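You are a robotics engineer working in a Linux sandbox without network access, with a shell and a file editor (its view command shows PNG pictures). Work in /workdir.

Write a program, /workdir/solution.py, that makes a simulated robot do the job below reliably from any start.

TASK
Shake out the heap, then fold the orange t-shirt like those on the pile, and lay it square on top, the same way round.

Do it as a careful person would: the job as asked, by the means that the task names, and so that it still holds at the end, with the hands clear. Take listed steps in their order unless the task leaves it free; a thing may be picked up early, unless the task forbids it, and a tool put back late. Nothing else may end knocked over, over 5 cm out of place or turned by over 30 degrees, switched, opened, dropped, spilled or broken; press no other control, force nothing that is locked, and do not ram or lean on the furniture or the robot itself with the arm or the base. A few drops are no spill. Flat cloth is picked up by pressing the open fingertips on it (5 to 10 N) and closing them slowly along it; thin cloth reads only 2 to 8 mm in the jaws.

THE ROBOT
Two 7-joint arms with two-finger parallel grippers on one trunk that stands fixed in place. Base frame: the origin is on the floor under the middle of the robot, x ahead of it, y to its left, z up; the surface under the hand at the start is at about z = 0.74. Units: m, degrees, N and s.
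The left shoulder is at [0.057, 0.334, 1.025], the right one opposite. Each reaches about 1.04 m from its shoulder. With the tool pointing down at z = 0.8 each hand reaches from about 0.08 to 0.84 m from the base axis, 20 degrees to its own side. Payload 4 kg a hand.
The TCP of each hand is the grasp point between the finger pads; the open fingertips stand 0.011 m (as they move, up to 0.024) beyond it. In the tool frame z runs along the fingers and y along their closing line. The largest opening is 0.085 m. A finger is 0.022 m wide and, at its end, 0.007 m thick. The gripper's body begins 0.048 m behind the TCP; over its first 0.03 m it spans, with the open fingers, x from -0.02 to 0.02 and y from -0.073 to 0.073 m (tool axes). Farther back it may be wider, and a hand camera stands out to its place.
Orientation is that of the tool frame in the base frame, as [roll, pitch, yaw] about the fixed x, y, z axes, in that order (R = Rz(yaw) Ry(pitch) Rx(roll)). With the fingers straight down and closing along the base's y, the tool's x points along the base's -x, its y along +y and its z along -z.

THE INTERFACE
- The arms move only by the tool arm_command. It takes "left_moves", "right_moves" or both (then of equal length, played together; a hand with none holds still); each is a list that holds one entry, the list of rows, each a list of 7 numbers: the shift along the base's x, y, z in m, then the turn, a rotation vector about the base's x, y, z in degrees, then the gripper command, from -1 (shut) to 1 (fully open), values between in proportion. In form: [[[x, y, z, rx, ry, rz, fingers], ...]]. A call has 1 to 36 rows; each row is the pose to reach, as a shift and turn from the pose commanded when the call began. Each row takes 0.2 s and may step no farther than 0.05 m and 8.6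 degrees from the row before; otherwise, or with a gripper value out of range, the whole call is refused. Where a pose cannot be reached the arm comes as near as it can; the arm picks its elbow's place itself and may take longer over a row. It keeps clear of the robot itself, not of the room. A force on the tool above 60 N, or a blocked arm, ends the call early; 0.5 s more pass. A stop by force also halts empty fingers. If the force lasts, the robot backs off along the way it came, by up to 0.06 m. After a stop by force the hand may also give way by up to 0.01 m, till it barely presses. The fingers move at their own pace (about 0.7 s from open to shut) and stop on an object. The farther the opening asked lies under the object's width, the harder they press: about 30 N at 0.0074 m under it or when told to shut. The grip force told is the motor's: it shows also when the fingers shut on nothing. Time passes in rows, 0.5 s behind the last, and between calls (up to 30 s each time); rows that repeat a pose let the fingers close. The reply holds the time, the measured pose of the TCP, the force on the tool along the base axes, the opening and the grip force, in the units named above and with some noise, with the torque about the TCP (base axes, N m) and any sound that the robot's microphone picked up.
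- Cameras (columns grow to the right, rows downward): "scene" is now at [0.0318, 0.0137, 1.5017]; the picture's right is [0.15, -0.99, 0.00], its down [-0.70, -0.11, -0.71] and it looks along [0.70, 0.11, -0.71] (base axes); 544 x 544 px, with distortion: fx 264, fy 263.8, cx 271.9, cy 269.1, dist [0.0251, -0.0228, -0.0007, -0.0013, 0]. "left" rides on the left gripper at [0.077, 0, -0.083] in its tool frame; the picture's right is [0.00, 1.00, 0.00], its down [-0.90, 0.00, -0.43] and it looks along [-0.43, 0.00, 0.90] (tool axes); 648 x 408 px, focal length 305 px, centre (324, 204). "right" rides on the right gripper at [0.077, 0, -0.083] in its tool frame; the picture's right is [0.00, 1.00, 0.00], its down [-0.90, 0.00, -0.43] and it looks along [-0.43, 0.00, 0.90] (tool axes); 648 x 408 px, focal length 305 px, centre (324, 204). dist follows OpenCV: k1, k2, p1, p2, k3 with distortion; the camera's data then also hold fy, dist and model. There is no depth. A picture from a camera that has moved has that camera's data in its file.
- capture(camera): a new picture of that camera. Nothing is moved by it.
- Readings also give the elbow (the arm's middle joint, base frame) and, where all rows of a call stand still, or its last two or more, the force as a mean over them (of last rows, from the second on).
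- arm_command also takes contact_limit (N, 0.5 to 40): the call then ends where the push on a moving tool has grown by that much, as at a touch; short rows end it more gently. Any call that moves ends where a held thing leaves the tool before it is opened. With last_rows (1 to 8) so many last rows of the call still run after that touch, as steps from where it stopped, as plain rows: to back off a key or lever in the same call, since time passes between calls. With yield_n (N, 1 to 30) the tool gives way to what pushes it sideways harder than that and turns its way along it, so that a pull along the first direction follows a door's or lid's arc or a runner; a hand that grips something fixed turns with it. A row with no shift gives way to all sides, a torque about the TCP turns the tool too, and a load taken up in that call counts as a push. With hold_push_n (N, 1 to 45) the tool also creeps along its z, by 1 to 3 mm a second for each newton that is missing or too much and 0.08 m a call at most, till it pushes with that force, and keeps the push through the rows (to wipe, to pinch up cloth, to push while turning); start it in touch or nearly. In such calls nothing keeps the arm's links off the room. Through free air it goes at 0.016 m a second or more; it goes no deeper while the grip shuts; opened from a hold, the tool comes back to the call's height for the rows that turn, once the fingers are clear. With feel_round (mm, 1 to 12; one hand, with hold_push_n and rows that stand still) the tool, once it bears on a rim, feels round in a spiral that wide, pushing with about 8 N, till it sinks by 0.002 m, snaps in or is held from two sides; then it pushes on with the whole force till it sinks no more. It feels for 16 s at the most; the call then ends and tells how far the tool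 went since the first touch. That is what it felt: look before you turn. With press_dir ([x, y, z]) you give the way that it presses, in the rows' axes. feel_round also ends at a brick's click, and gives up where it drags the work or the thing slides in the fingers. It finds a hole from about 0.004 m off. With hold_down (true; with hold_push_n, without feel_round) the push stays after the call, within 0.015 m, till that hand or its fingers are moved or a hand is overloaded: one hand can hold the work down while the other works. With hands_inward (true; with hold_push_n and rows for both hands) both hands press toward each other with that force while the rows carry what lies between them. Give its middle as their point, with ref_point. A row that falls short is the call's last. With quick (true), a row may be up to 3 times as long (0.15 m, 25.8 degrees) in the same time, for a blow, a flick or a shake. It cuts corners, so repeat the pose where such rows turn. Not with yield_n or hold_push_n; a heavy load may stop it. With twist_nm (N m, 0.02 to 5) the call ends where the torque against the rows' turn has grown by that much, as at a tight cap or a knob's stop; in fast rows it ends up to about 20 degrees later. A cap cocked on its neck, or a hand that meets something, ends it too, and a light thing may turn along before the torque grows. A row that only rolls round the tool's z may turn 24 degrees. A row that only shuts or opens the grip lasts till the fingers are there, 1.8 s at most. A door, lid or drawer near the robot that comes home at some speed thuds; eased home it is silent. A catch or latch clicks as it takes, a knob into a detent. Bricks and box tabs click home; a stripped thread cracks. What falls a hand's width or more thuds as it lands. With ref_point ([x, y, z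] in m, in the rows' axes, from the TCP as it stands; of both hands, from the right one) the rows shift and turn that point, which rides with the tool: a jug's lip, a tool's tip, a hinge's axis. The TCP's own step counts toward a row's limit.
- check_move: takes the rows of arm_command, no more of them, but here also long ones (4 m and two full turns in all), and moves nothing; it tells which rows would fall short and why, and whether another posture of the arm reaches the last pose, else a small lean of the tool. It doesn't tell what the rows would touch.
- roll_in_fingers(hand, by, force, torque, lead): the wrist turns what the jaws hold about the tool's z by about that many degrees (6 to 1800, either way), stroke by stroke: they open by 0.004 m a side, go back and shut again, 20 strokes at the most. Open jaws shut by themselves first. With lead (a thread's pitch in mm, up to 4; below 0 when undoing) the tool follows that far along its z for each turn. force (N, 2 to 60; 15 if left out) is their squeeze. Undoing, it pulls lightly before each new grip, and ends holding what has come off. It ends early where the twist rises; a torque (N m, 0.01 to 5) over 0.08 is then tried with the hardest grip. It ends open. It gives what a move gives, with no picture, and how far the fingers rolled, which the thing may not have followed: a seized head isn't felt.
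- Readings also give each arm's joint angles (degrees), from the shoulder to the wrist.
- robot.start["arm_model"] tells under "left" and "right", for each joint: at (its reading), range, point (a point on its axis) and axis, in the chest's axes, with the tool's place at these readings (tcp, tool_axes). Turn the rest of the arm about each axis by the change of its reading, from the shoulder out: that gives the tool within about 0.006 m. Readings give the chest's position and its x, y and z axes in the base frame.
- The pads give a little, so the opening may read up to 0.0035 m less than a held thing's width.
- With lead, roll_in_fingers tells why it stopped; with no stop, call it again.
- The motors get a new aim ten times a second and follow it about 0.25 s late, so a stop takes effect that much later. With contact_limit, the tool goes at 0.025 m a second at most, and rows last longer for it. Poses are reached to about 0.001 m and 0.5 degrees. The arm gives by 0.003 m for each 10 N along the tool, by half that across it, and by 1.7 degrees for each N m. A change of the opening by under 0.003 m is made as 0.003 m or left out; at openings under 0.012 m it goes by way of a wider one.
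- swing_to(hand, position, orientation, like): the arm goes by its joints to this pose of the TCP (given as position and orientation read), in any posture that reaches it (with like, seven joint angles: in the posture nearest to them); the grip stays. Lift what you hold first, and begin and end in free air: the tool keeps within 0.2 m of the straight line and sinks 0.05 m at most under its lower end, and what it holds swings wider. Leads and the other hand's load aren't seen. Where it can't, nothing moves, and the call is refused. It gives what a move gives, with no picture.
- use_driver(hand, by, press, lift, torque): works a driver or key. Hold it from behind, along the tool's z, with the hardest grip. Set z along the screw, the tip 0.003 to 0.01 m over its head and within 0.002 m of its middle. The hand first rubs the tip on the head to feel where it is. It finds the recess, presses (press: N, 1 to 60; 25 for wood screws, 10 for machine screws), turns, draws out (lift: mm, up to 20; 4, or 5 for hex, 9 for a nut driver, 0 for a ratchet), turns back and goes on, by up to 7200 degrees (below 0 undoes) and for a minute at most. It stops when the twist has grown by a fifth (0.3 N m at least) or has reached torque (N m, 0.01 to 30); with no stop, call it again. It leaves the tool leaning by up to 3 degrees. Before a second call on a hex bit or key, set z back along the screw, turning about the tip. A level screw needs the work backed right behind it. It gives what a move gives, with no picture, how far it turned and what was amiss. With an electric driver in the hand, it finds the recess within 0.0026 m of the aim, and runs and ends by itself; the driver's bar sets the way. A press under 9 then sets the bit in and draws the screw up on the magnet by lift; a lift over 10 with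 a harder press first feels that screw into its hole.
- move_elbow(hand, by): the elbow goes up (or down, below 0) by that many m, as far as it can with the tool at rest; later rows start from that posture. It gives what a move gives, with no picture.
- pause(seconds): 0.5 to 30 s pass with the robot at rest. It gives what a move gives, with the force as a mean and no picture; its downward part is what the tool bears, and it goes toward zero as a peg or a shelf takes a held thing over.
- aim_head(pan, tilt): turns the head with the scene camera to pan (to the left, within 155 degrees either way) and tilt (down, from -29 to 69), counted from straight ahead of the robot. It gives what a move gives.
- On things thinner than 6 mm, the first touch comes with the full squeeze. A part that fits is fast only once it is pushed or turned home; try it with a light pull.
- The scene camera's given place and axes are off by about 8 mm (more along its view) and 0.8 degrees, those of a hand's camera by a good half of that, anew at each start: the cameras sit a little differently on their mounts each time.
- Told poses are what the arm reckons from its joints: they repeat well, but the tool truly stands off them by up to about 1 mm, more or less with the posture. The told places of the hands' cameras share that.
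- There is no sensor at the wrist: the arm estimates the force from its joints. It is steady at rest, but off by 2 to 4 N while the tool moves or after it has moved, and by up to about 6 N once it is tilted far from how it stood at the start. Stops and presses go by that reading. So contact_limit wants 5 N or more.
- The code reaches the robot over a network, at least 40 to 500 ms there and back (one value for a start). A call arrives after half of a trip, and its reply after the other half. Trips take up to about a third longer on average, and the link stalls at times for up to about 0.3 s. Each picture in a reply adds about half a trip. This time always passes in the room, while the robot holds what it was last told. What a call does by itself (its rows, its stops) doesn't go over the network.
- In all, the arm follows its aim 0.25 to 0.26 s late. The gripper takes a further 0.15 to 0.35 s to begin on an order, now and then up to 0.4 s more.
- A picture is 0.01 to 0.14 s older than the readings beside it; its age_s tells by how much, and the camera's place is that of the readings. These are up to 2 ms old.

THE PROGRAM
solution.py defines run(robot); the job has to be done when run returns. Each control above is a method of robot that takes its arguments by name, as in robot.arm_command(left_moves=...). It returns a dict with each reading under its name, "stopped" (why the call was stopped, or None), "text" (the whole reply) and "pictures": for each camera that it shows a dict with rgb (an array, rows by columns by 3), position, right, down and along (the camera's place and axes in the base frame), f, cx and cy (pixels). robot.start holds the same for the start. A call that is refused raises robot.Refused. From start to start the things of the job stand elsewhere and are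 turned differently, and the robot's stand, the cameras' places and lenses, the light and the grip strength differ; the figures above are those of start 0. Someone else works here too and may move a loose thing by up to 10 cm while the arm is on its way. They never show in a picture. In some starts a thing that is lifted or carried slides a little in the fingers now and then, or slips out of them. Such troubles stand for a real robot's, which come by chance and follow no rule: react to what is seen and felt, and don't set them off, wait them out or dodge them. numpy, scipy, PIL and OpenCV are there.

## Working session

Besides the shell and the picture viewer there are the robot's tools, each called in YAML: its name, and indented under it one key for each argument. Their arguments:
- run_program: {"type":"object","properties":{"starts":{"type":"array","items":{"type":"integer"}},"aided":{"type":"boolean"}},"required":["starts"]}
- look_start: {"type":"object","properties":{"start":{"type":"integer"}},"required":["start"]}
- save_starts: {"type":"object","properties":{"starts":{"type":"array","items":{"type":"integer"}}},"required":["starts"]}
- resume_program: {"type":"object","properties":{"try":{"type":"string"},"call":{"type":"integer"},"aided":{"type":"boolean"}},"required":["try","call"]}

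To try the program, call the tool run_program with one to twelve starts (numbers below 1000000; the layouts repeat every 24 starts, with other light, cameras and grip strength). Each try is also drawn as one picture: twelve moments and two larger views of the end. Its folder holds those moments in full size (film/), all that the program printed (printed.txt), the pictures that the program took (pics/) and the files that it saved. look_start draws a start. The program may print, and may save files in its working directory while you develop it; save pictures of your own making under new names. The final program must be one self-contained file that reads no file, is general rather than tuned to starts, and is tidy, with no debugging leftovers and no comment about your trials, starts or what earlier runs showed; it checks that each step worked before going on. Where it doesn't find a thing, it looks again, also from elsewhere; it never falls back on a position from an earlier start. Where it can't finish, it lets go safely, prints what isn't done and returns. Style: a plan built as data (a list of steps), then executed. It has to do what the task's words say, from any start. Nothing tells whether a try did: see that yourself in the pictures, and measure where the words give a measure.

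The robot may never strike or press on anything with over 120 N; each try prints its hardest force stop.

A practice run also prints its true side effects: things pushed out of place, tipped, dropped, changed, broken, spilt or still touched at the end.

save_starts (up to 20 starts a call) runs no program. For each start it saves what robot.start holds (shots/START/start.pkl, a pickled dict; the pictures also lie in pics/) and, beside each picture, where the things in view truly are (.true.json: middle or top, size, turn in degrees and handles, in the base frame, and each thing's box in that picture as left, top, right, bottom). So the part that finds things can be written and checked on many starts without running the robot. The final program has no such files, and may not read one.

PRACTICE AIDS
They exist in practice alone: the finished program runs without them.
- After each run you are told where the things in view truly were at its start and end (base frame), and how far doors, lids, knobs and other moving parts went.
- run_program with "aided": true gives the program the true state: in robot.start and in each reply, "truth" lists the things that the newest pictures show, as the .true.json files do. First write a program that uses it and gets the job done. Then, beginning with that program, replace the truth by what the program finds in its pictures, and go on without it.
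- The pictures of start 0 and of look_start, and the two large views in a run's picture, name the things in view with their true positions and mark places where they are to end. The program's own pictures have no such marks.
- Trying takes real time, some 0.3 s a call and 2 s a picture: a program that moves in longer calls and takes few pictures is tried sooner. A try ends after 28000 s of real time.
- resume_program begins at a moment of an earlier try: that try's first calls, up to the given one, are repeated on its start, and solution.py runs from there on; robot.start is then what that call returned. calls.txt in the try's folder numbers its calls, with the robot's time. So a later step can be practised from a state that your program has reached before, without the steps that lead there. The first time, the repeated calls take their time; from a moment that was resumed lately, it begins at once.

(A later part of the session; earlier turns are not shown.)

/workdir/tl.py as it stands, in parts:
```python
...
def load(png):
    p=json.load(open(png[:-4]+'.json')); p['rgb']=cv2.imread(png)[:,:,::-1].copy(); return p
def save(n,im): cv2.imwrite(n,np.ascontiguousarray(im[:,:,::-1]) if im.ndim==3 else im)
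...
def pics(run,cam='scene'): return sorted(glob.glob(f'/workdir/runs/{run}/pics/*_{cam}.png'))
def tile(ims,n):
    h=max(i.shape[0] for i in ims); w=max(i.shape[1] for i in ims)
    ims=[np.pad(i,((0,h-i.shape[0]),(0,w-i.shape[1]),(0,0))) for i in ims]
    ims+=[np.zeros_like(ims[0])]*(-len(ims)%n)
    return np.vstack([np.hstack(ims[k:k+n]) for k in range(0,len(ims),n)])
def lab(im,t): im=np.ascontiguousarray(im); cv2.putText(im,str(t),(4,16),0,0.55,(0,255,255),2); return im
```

View /workdir/view/a.png

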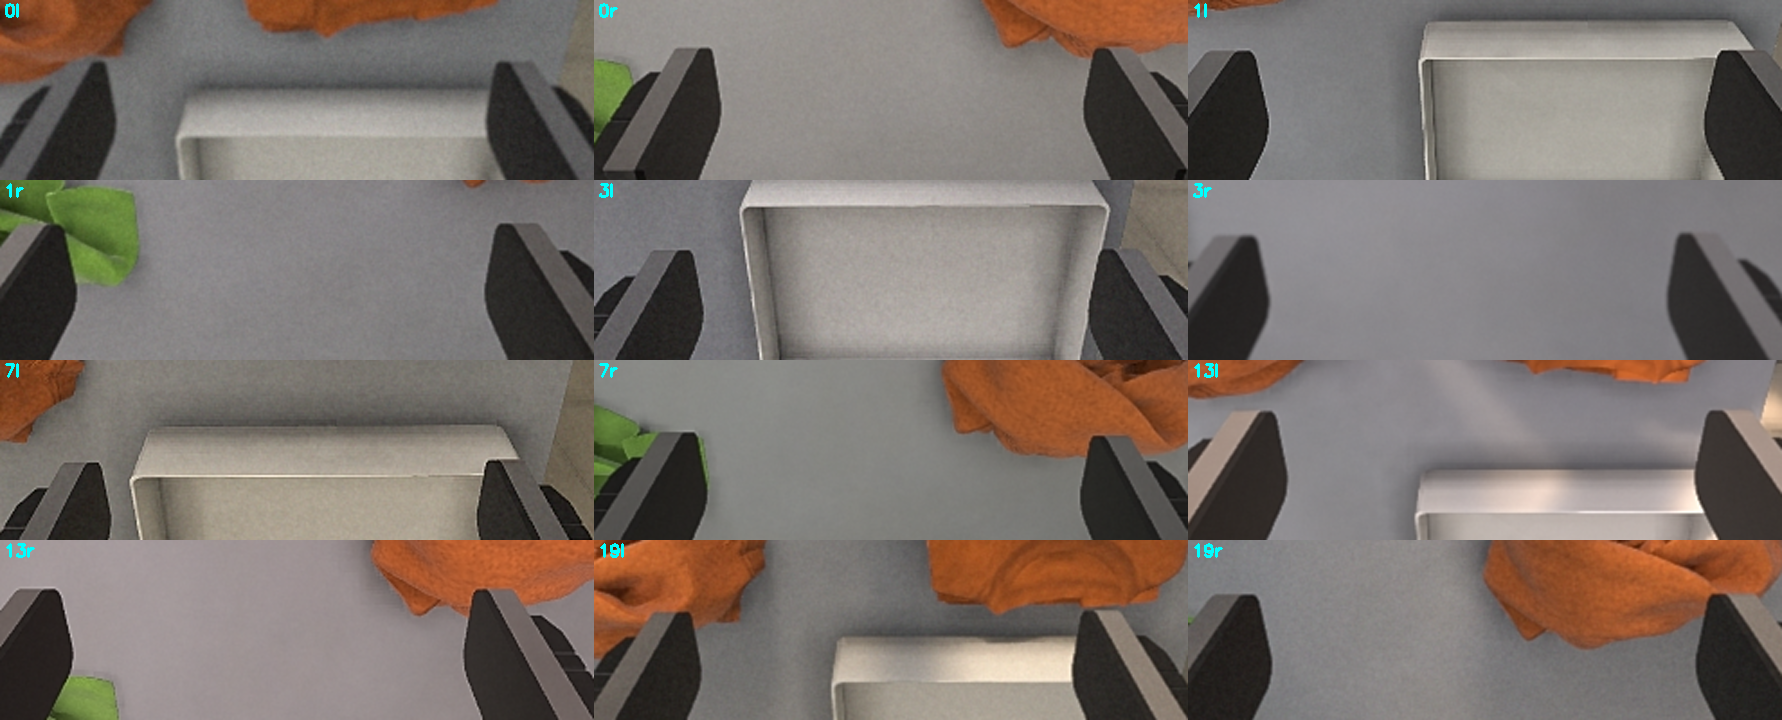

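```bash
cd /workdir; ls; cat tl.py; cat exp/lib.py; cat exp/e4.py
```

```text
exp
kin.py
pics
runs
shots
solution.py
start0
tl.py
view
import numpy as np, cv2, json, pickle
def project(pic, P):
    P=np.asarray(P,float); d=P-np.asarray(pic['position'])
    z=d@np.asarray(pic['along']); x=d@np.asarray(pic['right'])/z; y=d@np.asarray(pic['down'])/z
    k=pic.get('dist')
    if k is not None:
        r2=x*x+y*y; g=1+k[0]*r2+k[1]*r2*r2+k[4]*r2**3
        x,y=x*g+2*k[2]*x*y+k[3]*(r2+2*x*x), y*g+k[2]*(r2+2*y*y)+2*k[3]*x*y
        z=np.where(r2>2.5,-1,z)
    u=pic['cx']+pic['f']*x; v=pic['cy']+pic.get('fy',pic['f'])*y
    return np.stack([np.where(z>0,u,-1e3),np.where(z>0,v,-1e3)],-1)
def ortho(pic,z=0.74,xr=(0.1,1.1),yr=(-0.9,0.7),res=0.002):
    xs=np.arange(xr[1],xr[0],-res); ys=np.arange(yr[1],yr[0],-res)
    X,Y=np.meshgrid(xs,ys,indexing='ij')
    uv=project(pic,np.stack([X,Y,np.full_like(X,z)],-1)).astype(np.float32)
    return cv2.remap(pic['rgb'],uv[...,0],uv[...,1],cv2.INTER_CUBIC)
def grid(im,xr=(0.1,1.1),yr=(-0.9,0.7),res=0.002):
    im=im.copy()
    for x in np.arange(np.ceil(xr[0]*10)/10,xr[1],0.1):
        r=int(round((xr[1]-x)/res)); cv2.putText(im,f'{x:.1f}',(0,r),0,0.4,(255,255,0),1)
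        for y in np.arange(np.ceil(yr[0]*10)/10,yr[1],0.1):
            c=int(round((yr[1]-y)/res)); cv2.drawMarker(im,(c,r),(255,255,0),cv2.MARKER_CROSS,5)
    for y in np.arange(np.ceil(yr[0]*10)/10,yr[1],0.1):
        c=int(round((yr[1]-y)/res)); cv2.putText(im,f'{y:.1f}',(c-10,12),0,0.4,(255,255,0),1)
    return im
def load(png):
    p=json.load(open(png[:-4]+'.json')); p['rgb']=cv2.imread(png)[:,:,::-1].copy(); return p
def save(n,im): cv2.imwrite(n,np.ascontiguousarray(im[:,:,::-1]) if im.ndim==3 else im)
import glob
def pics(run,cam='scene'): return sorted(glob.glob(f'/workdir/runs/{run}/pics/*_{cam}.png'))
def tile(ims,n):
    h=max(i.shape[0] for i in ims); w=max(i.shape[1] for i in ims)
    ims=[np.pad(i,((0,h-i.shape[0]),(0,w-i.shape[1]),(0,0))) for i in ims]
    ims+=[np.zeros_like(ims[0])]*(-len(ims)%n)
    return np.vstack([np.hstack(ims[k:k+n]) for k in range(0,len(ims),n)])
def lab(im,t): im=np.ascontiguousarray(im); cv2.putText(im,str(t),(4,16),0,0.55,(0,255,255),2); return im
import time, json, pickle
import numpy as np, cv2
from scipy.spatial.transform import Rotation as Rot, Slerp
def print(*a,**k):
    with open('log.txt','a') as f: f.write(' '.join(map(str,a))+'\n')
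DOWN = np.diag([-1.0, 1.0, -1.0])
HANDS=('left','right')
def rot(axis, deg): return Rot.from_euler(axis, deg, degrees=True).as_matrix()
def tool(yaw=0,lean=0,toward=0):
    a=np.radians(toward)
    return Rot.from_rotvec(np.radians(lean)*np.array([np.sin(a),-np.cos(a),0])).as_matrix()@rot('z',yaw)@np.diag([1,-1,-1.])
SH={'left':np.array([0.06,0.333,1.025]),'right':np.array([0.06,-0.333,1.025])}
SG={'left':1,'right':-1}
OTHER={'left':'right','right':'left'}
Z=0.74
def auto(h,p,yaw,inplane=False,least=0):
    p=np.asarray(p,float); d=p-SH[h]; toward=np.degrees(np.arctan2(d[1],d[0]))
    if inplane: toward=yaw if np.cos(np.radians(toward-yaw))>0 else yaw+180
    for lean in range(least,41 if inplane else 91,2):
        R=tool(yaw,lean,toward)
        if np.linalg.norm(d-0.31*R[:,2])<0.69: break
    return R
def at(h,p,yaw,grip=None,**k): return (np.array(p,float),auto(h,p,yaw,**k),grip)
def tipout(gap): return 0.011+0.0135*(1-(gap/0.085)**2)
def G(gap): return gap/0.0425-1
STARTS=[[0.4675, 0.2766, 1.053], [0.4527, 0.0812, 1.1073], [0.4473, 0.1057, 1.0661], [0.4568, 0.2946, 1.0799], [0.4475, 0.1045, 1.0456], [0.5257, 0.3421, 1.0124], [0.4676, 0.2776, 1.076], [0.5232, 0.1451, 1.0209], [0.4636, 0.2833, 1.0349], [0.4674, 0.2773, 1.0349], [0.419, 0.1897, 1.0788], [0.4998, 0.2138, 1.047], [0.4225, 0.1809, 1.0932], [0.4509, 0.0896, 1.1023], [0.426, 0.1728, 1.1045], [0.5143, 0.1756, 1.0026], [0.4433, 0.1237, 1.0529], [0.4492, 0.0972, 1.0398], [0.4255, 0.1744, 1.1062], [0.4538, 0.0736, 1.0639], [0.4841, 0.2469, 1.0725], [0.4273, 0.1703, 1.1056], [0.4358, 0.1467, 1.0771], [0.5114, 0.183, 1.0051]]
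def which(robot): return int(np.argmin(np.linalg.norm(np.array(STARTS)-robot.start['left_position'],axis=1)))
def project(pic, P):
    P=np.asarray(P,float); d=P-np.asarray(pic['position'])
    z=d@np.asarray(pic['along']); x=d@np.asarray(pic['right'])/z; y=d@np.asarray(pic['down'])/z
    k=pic.get('dist')
    if k is not None:
        r2=x*x+y*y; g=1+k[0]*r2+k[1]*r2*r2+k[4]*r2**3
        x,y=x*g+2*k[2]*x*y+k[3]*(r2+2*x*x), y*g+k[2]*(r2+2*y*y)+2*k[3]*x*y
        z=np.where(r2>2.5,-1,z)
    u=pic['cx']+pic['f']*x; v=pic['cy']+pic.get('fy',pic['f'])*y
    return np.stack([np.where(z>0,u,-1e3),np.where(z>0,v,-1e3)],-1)
class Bot:
    def __init__(s, robot):
        s.r=robot; s.last=robot.start; s.t0=time.time()
        s.grip={h:(1.0 if s.last[h+'_finger_gap']>0.08 else -1.0 if s.last[h+'_finger_gap']<0.012 else s.last[h+'_finger_gap']/0.0425-1) for h in HANDS}
        s.cmd={h:(s.pos(h),s.R(h)) for h in HANDS}
    def sync(s,*hs):
        for h in hs or HANDS: s.cmd[h]=(s.pos(h),s.R(h))
    def pos(s,h): return np.array(s.last[h+'_position'])
    def R(s,h): return Rot.from_euler('xyz',s.last[h+'_orientation'],degrees=True).as_matrix()
    def gap(s,h): return s.last[h+'_finger_gap']
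    def note(s,tag,r=None):
        r=s.last
        print(f"[{time.time()-s.t0:6.0f}s clk {r['clock']:.1f}] {tag}", *[f"{h[0]}:{np.round(s.pos(h),3).tolist()} F{r[h+'_force']} g{r[h+'_finger_gap']:.4f}" for h in HANDS], r['stopped'] or '', flush=True)
    def truth(s):
        for t in s.last.get('truth',[]) or []:
            if isinstance(t,dict) and t.get('name')=='orange t-shirt': print('   ',t['own_corners'],'neck',t['neck'],'open',t['lies_open'],'top',t['top_z']); return t
    def rows(s, tracks, **kw):
        "tracks: hand -> list of (pos,R,grip) absolute"
        n=max(len(t) for t in tracks.values())
        for a in range(0,n,36):
            args={}
            for h,t in tracks.items():
                t=t+[t[-1]]*(n-len(t))
                p0,R0=s.cmd[h]; s.cmd[h]=t[min(a+35,n-1)][:2]
                args[h+'_moves']=[[[*map(float,p-p0),*map(float,Rot.from_matrix(R@R0.T).as_rotvec(degrees=True)),float(g)] for p,R,g in t[a:a+36]]]
                s.grip[h]=t[min(a+35,n-1)][2]
            s.last=s.r.arm_command(**args,**kw)
            for h in tracks:
                if s.last['stopped'] or kw.get('hold_push_n') or (s.cmd[h][0][2]>0.83 and np.linalg.norm(s.pos(h)-s.cmd[h][0])>0.004 and np.linalg.norm(s.last[h+'_force'])<5): s.sync(h)
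            if s.last['stopped']: break
        return s.last
    def path(s, *keys, step=0.045, turn=8.0, hold=0, **kw):
        "keys: dicts hand->(pos,R,grip) with None = keep; optional n"
        hs=[h for h in HANDS if any(h in k for k in keys)]
        cur={h:(*s.cmd[h],s.grip[h]) for h in hs}; tr={h:[] for h in hs}
        for k in keys:
            nxt={}
            for h in hs:
                v=list(k.get(h,()))+[None]*3
                nxt[h]=tuple(cur[h][i] if v[i] is None else (np.array(v[i],float) if i<2 else v[i]) for i in range(3))
            st=k.get('step',step)
            n=max([k.get('n',1)]+[int(np.ceil(max(np.linalg.norm(nxt[h][0]-cur[h][0])/st, np.degrees(Rot.from_matrix(nxt[h][1]@cur[h][1].T).magnitude())/turn)-1e-6)) for h in hs])
            for h in hs:
                rv=Rot.from_matrix(nxt[h][1]@cur[h][1].T).as_rotvec()
                for i in range(1,n+1):
                    f=i/n
                    tr[h].append((cur[h][0]+f*(nxt[h][0]-cur[h][0]),Rot.from_rotvec(rv*f).as_matrix()@cur[h][1],cur[h][2]+f*(nxt[h][2]-cur[h][2])))
            cur=nxt
        for h in hs: tr[h]+= [tr[h][-1]]*hold
        return s.rows(tr,**kw)
    def go(s, left=None, right=None, n=1, **kw):
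        k={'n':n}
        if left is not None: k['left']=left
        if right is not None: k['right']=right
        return s.path(k,**kw)
    def cap(s,c):
        r=s.r.capture(camera=c)
        if 'truth' in r: s.last=dict(s.last,truth=r['truth'])
        return r['pictures'][c]
    def head(s,pan,tilt): s.last=s.r.aim_head(pan=pan,tilt=tilt); return s.last
    def pause(s,t): s.last=s.r.pause(seconds=t); return s.last
    def home(s):
        for h in HANDS:
            s.last=s.r.swing_to(hand=h,position=[0.4,0.45*SG[h],1.0],orientation=[180,0,0],like=[-14,10,6,104,-1,66,21])
            s.sync(h)
    def pinch(s,targets,style=0,opening=0.045,press=0.003):
        "targets: hand->(xy,yaw)"
        up={};dn={}
        for h,(xy,yaw) in targets.items():
            R=auto(h,[xy[0],xy[1],0.77],yaw,inplane=True); z=R[:,2]
            p=np.array([xy[0],xy[1],Z+0.003-press+0.011*np.hypot(z[0],z[1])])-z*tipout(opening)
            up[h]=(p+[0,0,0.06],R,G(opening)); dn[h]=(p,R,G(opening))
        s.path(up,dict({h:(dn[h][0]+[0,0,0.015],None,None) for h in dn}),dict(dn,n=2)); s.note('down')
        if style==0: s.path({h:(dn[h][0]+[0,0,0.002],None,-1) for h in dn})
        elif style==1: s.path({h:(None,None,-1) for h in dn},hold_push_n=7)
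        elif style==2: s.path(dict({h:(dn[h][0]+[0,0,0.003],None,-1) for h in dn},n=3))
        elif style==3: s.path(dict({h:(None,None,-1) for h in dn},n=6),hold_push_n=7)
        s.note('closed')
def run(robot):
    b=Bot(robot); b.note('start'); b.cap('scene'); t=b.truth()
    def view():
        b.path({'left':at('left',[0.4,0.35,1.0],45),'right':at('right',[0.56,-0.15,1.02],0,1,least=24)}); b.cap('right'); return np.array(b.truth()['own_corners'])
    C=np.array(t['own_corners'])
    R,L=C[0][:2],C[1][:2]; e=(L-R)/np.linalg.norm(L-R); n=np.array([e[1],-e[0]])
    a=np.degrees(np.arctan2(n[1],n[0]))
    tests=[({'left':(L-0.025*e-0.008*n,a+90),'right':(R+0.025*e-0.024*n,a-90)},0.04),
           ({'left':(L-0.12*e-0.012*n,a),'right':(np.array([0.42,-0.322]),a)},0.035)]
    for tg,op in tests:
        b.pinch(tg,0,op)
        base={h:b.cmd[h][0].copy() for h in tg}
        b.cap('left'); b.cap('right')
        b.path({h:(base[h]+[-0.02,0,0.07],None,None) for h in tg}); b.note('lifted'); b.cap('left'); b.cap('right'); b.cap('scene'); b.truth()
        b.path({h:(base[h]+[0.01,0,0.03],None,None) for h in tg},{h:(base[h]+[0.025,0,0.006],None,None) for h in tg}); b.note('put')
        b.path({h:(None,None,G(0.03)) for h in tg}); b.note('open'); b.cap('left'); b.cap('right')
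        b.path(dict({h:(base[h]+[0.04,0,0.05],None,None) for h in tg},n=3),{h:(base[h]+[0.04,0,0.1],None,None) for h in tg}); b.cap('left'); b.cap('right')
        C=view(); R,L=C[0][:2],C[1][:2]
```

```bash
cd /workdir; cat kin.py; cat exp/e3.py; ls runs; ls shots/0 shots/0/pics; cat shots/0/pics/*scene*.true.json
```

```text
import numpy as np, pickle
from scipy.spatial.transform import Rotation as Rot
from scipy.optimize import least_squares
S=pickle.load(open('/workdir/shots/0/start.pkl','rb')); M=S['arm_model']; CH=np.array(S['chest position'])
def fk(h,q):
    m=M[h]; R=np.eye(3); t=np.zeros(3); pts=[]
    for i in range(7):
        p=np.array(m['point'][i]); pts.append(R@p+t+CH)
        Ri=Rot.from_rotvec(np.radians(q[i]-m['at'][i])*np.array(m['axis'][i])).as_matrix()
        t=t+R@(p-Ri@p); R=R@Ri
    return R@np.array(m['tcp'])+t+CH, R@np.array(m['tool_axes']).T, np.array(pts)
def ik(h,p,R,q0,w=1e-4):
    lo,hi=np.array(M[h]['range']).T
    def f(q):
        P,Q,_=fk(h,q); return np.r_[P-p,0.3*Rot.from_matrix(Q@R.T).as_rotvec(),w*np.radians(q-q0)]
    r=least_squares(f,np.clip(q0,lo+1,hi-1),bounds=(lo,hi)); return r.x, np.linalg.norm(r.fun[:6])
def tool(yaw=0,lean=0,toward=0):
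    a=np.radians(toward)
    return Rot.from_rotvec(np.radians(lean)*np.array([np.sin(a),-np.cos(a),0])).as_matrix()@Rot.from_euler('z',yaw,degrees=True).as_matrix()@np.diag([1,-1,-1.])
def run(robot):
    b=Bot(robot); i=which(robot); var=i%3; style=i//3%4; print('start',i,'var',var,'style',style)
    T=robot.start['truth']; pile=np.array([t for t in T if t['name'].startswith('folded')][0]['centre'])
    t=b.truth(); c=np.array(t['centre']); nk=np.array(t['neck'])
    cx,cy=pile[0]+0.05,pile[1]-0.42
    b.head(-10,50); b.home(); b.note('home')
    def look():
        b.cap('scene'); t=b.truth(); return np.array(t['own_corners'])
    def park(h,z=1.0): return at(h,[0.4,cy+0.45*SG[h],z],90*SG[h]*0.5,G(0.045))
    u=(nk-c)[:2]; u/=np.linalg.norm(u); yaw=np.degrees(np.arctan2(u[1],u[0]))
    b.pinch({'left':(nk[:2]-0.012*u,yaw)},style)
    def trail(h,length):
        s=SG[h]; y0=cy-s*0.12; o=OTHER[h]
        b.path({h:at(h,[*b.cmd[h][0][:2],0.95],60*s),o:park(o)},{h:at(h,[cx,y0,Z+length+0.06],30*s)},hold=2); b.note('hang'); look()
        b.path({h:at(h,[cx,y0+0.04*s,Z+length-0.03],30*s)},{h:at(h,[cx,y0+0.3*s,Z+length-0.27],60*s)}); b.note('trail'); return look()
    def tip(C,k,h):
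        u=C[k][:2]-b.pos(OTHER[h])[:2]; u/=np.linalg.norm(u)
        return (C[k][:2]-0.018*u, np.degrees(np.arctan2(u[1],u[0])))
    C=trail('left',0.45)
    k=int(np.argmin(C[:2,1]))
    b.pinch({'right':tip(C,k,'right')},style)
    b.path({'left':(None,None,G(0.045))}); b.note('released')
    C=trail('right',0.57)
    far=int(np.argmax(np.linalg.norm(C-b.pos('right'),axis=1))); print('held',k,'far',far)
    b.pinch({'left':tip(C,far,'left')},style)
    def both(d,x,z,ly=60): return {h:at(h,[x,cy+SG[h]*d/2,z],ly*SG[h]) for h in HANDS}
    def stretch(d0,x,z):
        r=b.path(both(d0+0.2,x,z),contact_limit=5,step=0.01); b.note('stretch'); b.sync()
        return np.linalg.norm(b.pos('left')-b.pos('right'))
    b.path(both(0.42,cx,1.0),both(0.47,cx+0.1,1.15)); b.note('up')
    d=stretch(0.47,cx+0.1,1.15); print('span',d); look()
    d-=0.01
    b.path(both(d,cx+0.12,1.08),both(d,cx-0.15,0.80),both(d,cx-0.19,0.78)); b.note('laid'); C=look()
    hem_hand='right' if k<2 else 'left'
    rest=[j for j in range(4) if j not in (k,far)]
    if var==0: h='left'; j=rest[0]
    elif var==1: h='right'; j=rest[1]
    else: h='left'; j=rest[1]
    b.path({h:(None,None,G(0.045))}); b.path({h:(b.cmd[h][0]+[0,0,0.1],None,None)})
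    b.pinch({h:(C[j][:2]-[0.018,0],0)},style)
    d0=[0.22,0.38,0.28][var]
    b.path(both(d0,cx,0.95),both(d0,cx+0.17,1.27)); b.note('up'); look()
    d=stretch(d0,cx+0.17,1.27); print('span',d); look()
    d-=0.008
    b.path(both(d,cx+0.2,1.18),both(d,cx-0.18,0.80),both(d,cx-0.22,0.775)); b.note('laid'); look()
    b.path({h:(None,None,G(0.045)) for h in HANDS}); b.path({h:(b.cmd[h][0]+[0,0,0.1],None,None) for h in HANDS},{'left':park('left'),'right':at('right',[cx+0.05,cy-0.05,1.15],0,1,least=24)}); b.note('end')
    look(); b.cap('right')
002_start1
004_start0
005_start0
005_start1
005_start2
005_start3
006_start0
006_start1
006_start10
006_start11
006_start2
006_start3
006_start4
006_start5
006_start6
006_start7
006_start8
006_start9
007_start4
shots/0:
pics
start.pkl

shots/0/pics:
000_left.json
000_left.png
000_left.true.json
000_right.json
000_right.png
000_right.true.json
000_scene.json
000_scene.png
000_scene.true.json
{"time_s": 0.0, "things": [{"name": "orange t-shirt", "centre": [0.6, 0.022, 0.772], "corners": [[0.503, 0.059, 0.742], [0.541, -0.066, 0.773], [0.681, -0.061, 0.754], [0.612, 0.155, 0.746]], "top_z": 0.826, "own_corners": [[0.638, -0.027, 0.742], [0.6, 0.039, 0.741], [0.622, 0.132, 0.747], [0.67, 0.05, 0.753]], "lies_open": 0.19, "neck": [0.625, 0.141, 0.744], "box": [250, 284, 324, 331]}, {"name": "folded orange t-shirt", "centre": [0.508, 0.322, 0.771], "size": [0.215, 0.244, 0.021], "yaw": -79.0, "tilt": 0, "foot_top_z": [0.761, 0.781], "box": [160, 284, 230, 345]}, {"name": "folded orange t-shirt", "centre": [0.519, 0.335, 0.75], "size": [0.215, 0.244, 0.021], "yaw": -81.0, "tilt": 0, "foot_top_z": [0.738, 0.762], "box": [159, 330, 220, 347]}]}
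```

View /workdir/start0/pics/000_scene.png

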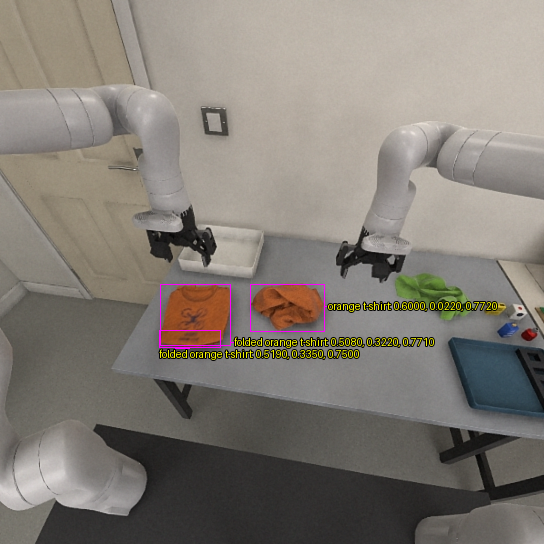

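```bash
cd /workdir; ls view; ls runs/006_start4/pics runs/007_start4/pics; cat runs/006_start4/calls.txt | cut -c1-160; cat runs/006_start4/printed.txt | cut -c1-250
```

```text
a.png
b.png
o.png
starts0.png
starts1.png
starts2.png
starts3.png
runs/006_start4/pics:
000_left.json
000_left.png
000_right.json
000_right.png
000_scene.json
000_scene.png
010_scene.json
010_scene.png
012_scene.json
012_scene.png
019_scene.json
019_scene.png
021_scene.json
021_scene.png
028_scene.json
028_scene.png
030_scene.json
030_scene.png
038_scene.json
038_scene.png
040_scene.json
040_scene.png
043_scene.json
043_scene.png
047_scene.json
047_scene.png
048_right.json
048_right.png

runs/007_start4/pics:
052_right.json
052_right.png
053_scene.json
053_scene.png
057_left.json
057_left.png
058_right.json
058_right.png
060_left.json
060_left.png
061_right.json
061_right.png
062_scene.json
062_scene.png
065_left.json
065_left.png
066_right.json
066_right.png
068_left.json
068_left.png
069_right.json
069_right.png
072_right.json
072_right.png
076_left.json
076_left.png
077_right.json
077_right.png
079_left.json
079_left.png
080_right.json
080_right.png
081_scene.json
081_scene.png
084_left.json
084_left.png
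085_right.json
085_right.png
087_left.json
087_left.png
088_right.json
088_right.png
091_right.json
091_right.png
1 1.2 s aim_head
2 8.0 s swing_to
3 14.8 s swing_to
4 18.5 s arm_command
5 24.2 s arm_command
6 28.3 s arm_command
7 28.5 s capture
8 31.5 s arm_command
9 31.8 s capture
10 35.0 s arm_command
11 40.7 s arm_command
12 42.3 s arm_command
13 47.0 s arm_command
14 47.2 s capture
15 50.2 s arm_command
16 50.5 s capture
17 54.1 s arm_command
18 59.8 s arm_command
19 63.1 s arm_command
20 65.8 s arm_command
21 66.0 s capture
22 69.3 s arm_command
23 69.5 s capture
24 71.2 s arm_command
25 72.5 s arm_command
26 75.5 s arm_command
27 77.2 s arm_command
28 81.4 s arm_command
29 81.6 s capture
30 86.4 s arm_command
31 86.7 s capture
32 93.7 s arm_command
33 94.0 s capture
34 96.2 s arm_command
35 99.9 s arm_command
36 100.2 s capture
37 100.5 s capture
start 4 var 1 style 1
    {'name': 'orange t-shirt', 'centre': [0.485, -0.121, 0.772], 'corners': [[0.401, -0.06, 0.742], [0.406, -0.191, 0.773], [0.543, -0.222, 0.754], [0.531, 0.005, 0.746]], 'top_z': 0.826, 'own_corners': [[0.51, -0.177, 0.742], [0.49, -0.104, 0.741], 
[    10s clk 14.8] home l:[0.4, 0.45, 1.0] F[0.1, 0.0, 0.6] g0.0852 r:[0.4, -0.45, 1.0] F[-0.6, 0.7, 0.5] g0.0852 
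[    21s clk 18.5] down l:[0.535, -0.024, 0.765] F[-0.5, 0.3, 9.1] g0.0452 r:[0.4, -0.45, 1.0] F[-1.1, 1.3, 0.9] g0.0852 
[    70s clk 24.2] closed l:[0.536, -0.024, 0.768] F[-0.2, -0.6, 6.4] g0.0044 r:[0.4, -0.45, 1.0] F[-1.1, 1.4, 0.8] g0.0852 
[   114s clk 28.3] hang l:[0.482, -0.287, 1.247] F[0.6, -0.8, 1.4] g0.0044 r:[0.4, -0.619, 1.0] F[-0.9, 1.1, -0.1] g0.0452 
    {'name': 'orange t-shirt', 'centre': [0.478, -0.301, 1.037], 'corners': [[0.41, -0.31, 0.797], [0.497, -0.383, 0.992], [0.594, -0.269, 0.859], [0.442, -0.192, 0.823]], 'top_z': 1.243, 'own_corners': [[0.414, -0.315, 0.782], [0.586, -0.261, 0.846]
[   146s clk 31.5] trail l:[0.481, 0.012, 0.916] F[0.9, -1.2, 0.9] g0.0044 r:[0.4, -0.619, 1.0] F[-0.5, 0.4, -0.7] g0.0452 
    {'name': 'orange t-shirt', 'centre': [0.46, -0.115, 0.785], 'corners': [[0.432, -0.004, 0.813], [0.395, -0.326, 0.749], [0.572, -0.269, 0.747], [0.507, 0.045, 0.871]], 'top_z': 0.91, 'own_corners': [[0.407, -0.316, 0.742], [0.558, -0.259, 0.742],
[   175s clk 35.0] down l:[0.482, 0.012, 0.917] F[1.6, -0.8, -0.1] g0.0044 r:[0.412, -0.298, 0.764] F[-0.2, 1.0, 8.6] g0.0460 
[   227s clk 40.7] closed l:[0.482, 0.012, 0.917] F[1.5, -0.7, -0.2] g0.0044 r:[0.412, -0.298, 0.766] F[0.2, 1.3, 7.2] g0.0064 
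[   246s clk 42.3] released l:[0.482, 0.012, 0.917] F[1.5, -0.6, 0.2] g0.0449 r:[0.412, -0.298, 0.766] F[0.1, 1.3, 7.2] g0.0064 
[   298s clk 47.0] hang l:[0.4, 0.281, 1.001] F[0.5, 1.2, 0.4] g0.0449 r:[0.482, -0.049, 1.368] F[-0.2, -0.5, 0.4] g0.0060 
    {'name': 'orange t-shirt', 'centre': [0.468, -0.042, 1.093], 'corners': [[0.36, -0.093, 0.873], [0.428, -0.122, 1.037], [0.568, -0.032, 0.908], [0.467, 0.068, 1.067]], 'top_z': 1.372, 'own_corners': [[0.51, -0.052, 1.352], [0.503, -0.004, 1.066],
[   330s clk 50.2] trail l:[0.4, 0.281, 1.001] F[0.4, 0.3, -0.3] g0.0449 r:[0.482, -0.35, 1.037] F[0.5, 1.0, -2.0] g0.0060 
    {'name': 'orange t-shirt', 'centre': [0.462, -0.266, 0.81], 'corners': [[0.387, -0.342, 0.752], [0.512, -0.377, 1.007], [0.584, -0.165, 0.749], [0.34, -0.13, 0.749]], 'top_z': 1.037, 'own_corners': [[0.492, -0.368, 1.011], [0.505, -0.261, 0.762],
held 0 far 2
[   364s clk 54.1] down l:[0.36, -0.148, 0.764] F[-0.6, -0.8, 5.1] g0.0449 r:[0.482, -0.349, 1.038] F[0.6, 1.0, -0.8] g0.0060 
[   413s clk 59.8] closed l:[0.362, -0.147, 0.766] F[0.6, 0.0, 6.1] g0.0068 r:[0.482, -0.349, 1.038] F[0.6, 1.0, -0.8] g0.0060 
[   449s clk 63.1] up l:[0.582, 0.067, 1.147] F[0.4, -1.6, -1.9] g0.0044 r:[0.582, -0.405, 1.148] F[0.1, 0.6, -0.1] g0.0060 
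[   473s clk 65.8] stretch l:[0.581, 0.103, 1.146] F[1.1, -6.2, 0.9] g0.0044 r:[0.582, -0.441, 1.148] F[0.3, 2.5, 0.0] g0.0060 stopped in row 5 (left hand): the force on the tool changed by as much as was asked; the commanded pose now lies on the row
span 0.5439036771341044
    {'name': 'orange t-shirt', 'centre': [0.578, -0.183, 1.044], 'corners': [[0.586, 0.127, 1.129], [0.593, -0.47, 1.133], [0.609, -0.464, 1.114], [0.596, 0.124, 1.125]], 'top_z': 1.148, 'own_corners': [[0.593, -0.458, 1.122], [0.599, -0.217, 0.947],
[   515s clk 69.3] laid l:[0.294, 0.098, 0.781] F[-0.3, -3.5, -0.2] g0.0044 r:[0.291, -0.437, 0.78] F[0.1, 2.3, 0.0] g0.0060 
    {'name': 'orange t-shirt', 'centre': [0.359, -0.184, 0.748], 'corners': [[0.297, 0.123, 0.765], [0.303, -0.466, 0.765], [0.55, -0.334, 0.742], [0.455, -0.006, 0.742]], 'top_z': 0.779, 'own_corners': [[0.303, -0.454, 0.754], [0.462, -0.217, 0.746]
[   582s clk 75.5] down l:[0.293, 0.099, 0.781] F[0.5, -0.8, 0.2] g0.0044 r:[0.535, -0.326, 0.763] F[-0.3, 0.5, 6.7] g0.0452 
[   609s clk 77.2] closed l:[0.293, 0.099, 0.781] F[0.4, -0.9, 0.0] g0.0044 r:[0.535, -0.325, 0.766] F[1.0, 2.1, 7.6] g0.0020 
[   666s clk 81.4] up l:[0.653, 0.022, 1.27] F[-0.1, -1.8, 0.1] g0.0044 r:[0.651, -0.36, 1.268] F[-1.0, 0.6, 0.8] g0.0020 
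    {'name': 'orange t-shirt', 'centre': [0.654, -0.197, 1.105], 'corners': [[0.623, -0.347, 0.871], [0.666, -0.368, 1.247], [0.677, 0.038, 1.254], [0.661, 0.038, 1.259]], 'top_z': 1.262, 'own_corners': [[0.623, -0.347, 0.871], [0.668, -0.28, 1.135],
[   711s clk 86.4] stretch l:[0.653, 0.106, 1.271] F[-0.9, -4.2, -1.1] g0.0044 r:[0.652, -0.443, 1.267] F[-0.1, 5.9, 0.1] g0.0020 stopped in row 10 (right hand): the force on the tool changed by as much as was asked; the commanded pose now lies on th
span 0.5489135724319448
    {'name': 'orange t-shirt', 'centre': [0.657, -0.159, 1.142], 'corners': [[0.66, -0.45, 1.258], [0.667, -0.452, 1.248], [0.675, 0.124, 1.255], [0.66, 0.123, 1.26]], 'top_z': 1.266, 'own_corners': [[0.653, -0.319, 0.907], [0.662, 0.011, 0.919], [0.
[   756s clk 93.7] laid l:[0.265, 0.103, 0.775] F[1.4, -5.5, 1.4] g0.0044 r:[0.262, -0.441, 0.774] F[0.1, 3.1, 1.3] g0.0020 
    {'name': 'orange t-shirt', 'centre': [0.355, -0.158, 0.746], 'corners': [[0.269, 0.127, 0.76], [0.265, -0.447, 0.761], [0.585, -0.323, 0.754], [0.568, 0.017, 0.752]], 'top_z': 0.767, 'own_corners': [[0.581, -0.324, 0.745], [0.568, 0.017, 0.752], 
[   776s clk 99.9] end l:[0.4, 0.284, 1.0] F[-0.3, -2.2, 0.0] g0.0449 r:[0.533, -0.221, 1.149] F[0.0, 0.0, -0.4] g0.0852 
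    {'name': 'orange t-shirt', 'centre': [0.351, -0.135, 0.746], 'corners': [[0.211, -0.377, 0.752], [0.564, -0.324, 0.754], [0.579, 0.021, 0.752], [0.253, 0.132, 0.754]], 'top_z': 0.764, 'own_corners': [[0.56, -0.326, 0.745], [0.579, 0.021, 0.752], 
```

```bash
cd /workdir; python -c "
from tl import *
ims=[lab(load(p)['rgb'],p[-13:-4]) for p in pics('006_start4')[1:10]]
save('view/a.png',tile(ims,3))
ims=[lab(load(p)['rgb'],p[-13:-4]) for p in pics('006_start4','right')[1:]+pics('007_start4','right')[:8]]
save('view/b.png',tile(ims,3))
"
```

```text
(no output)
```

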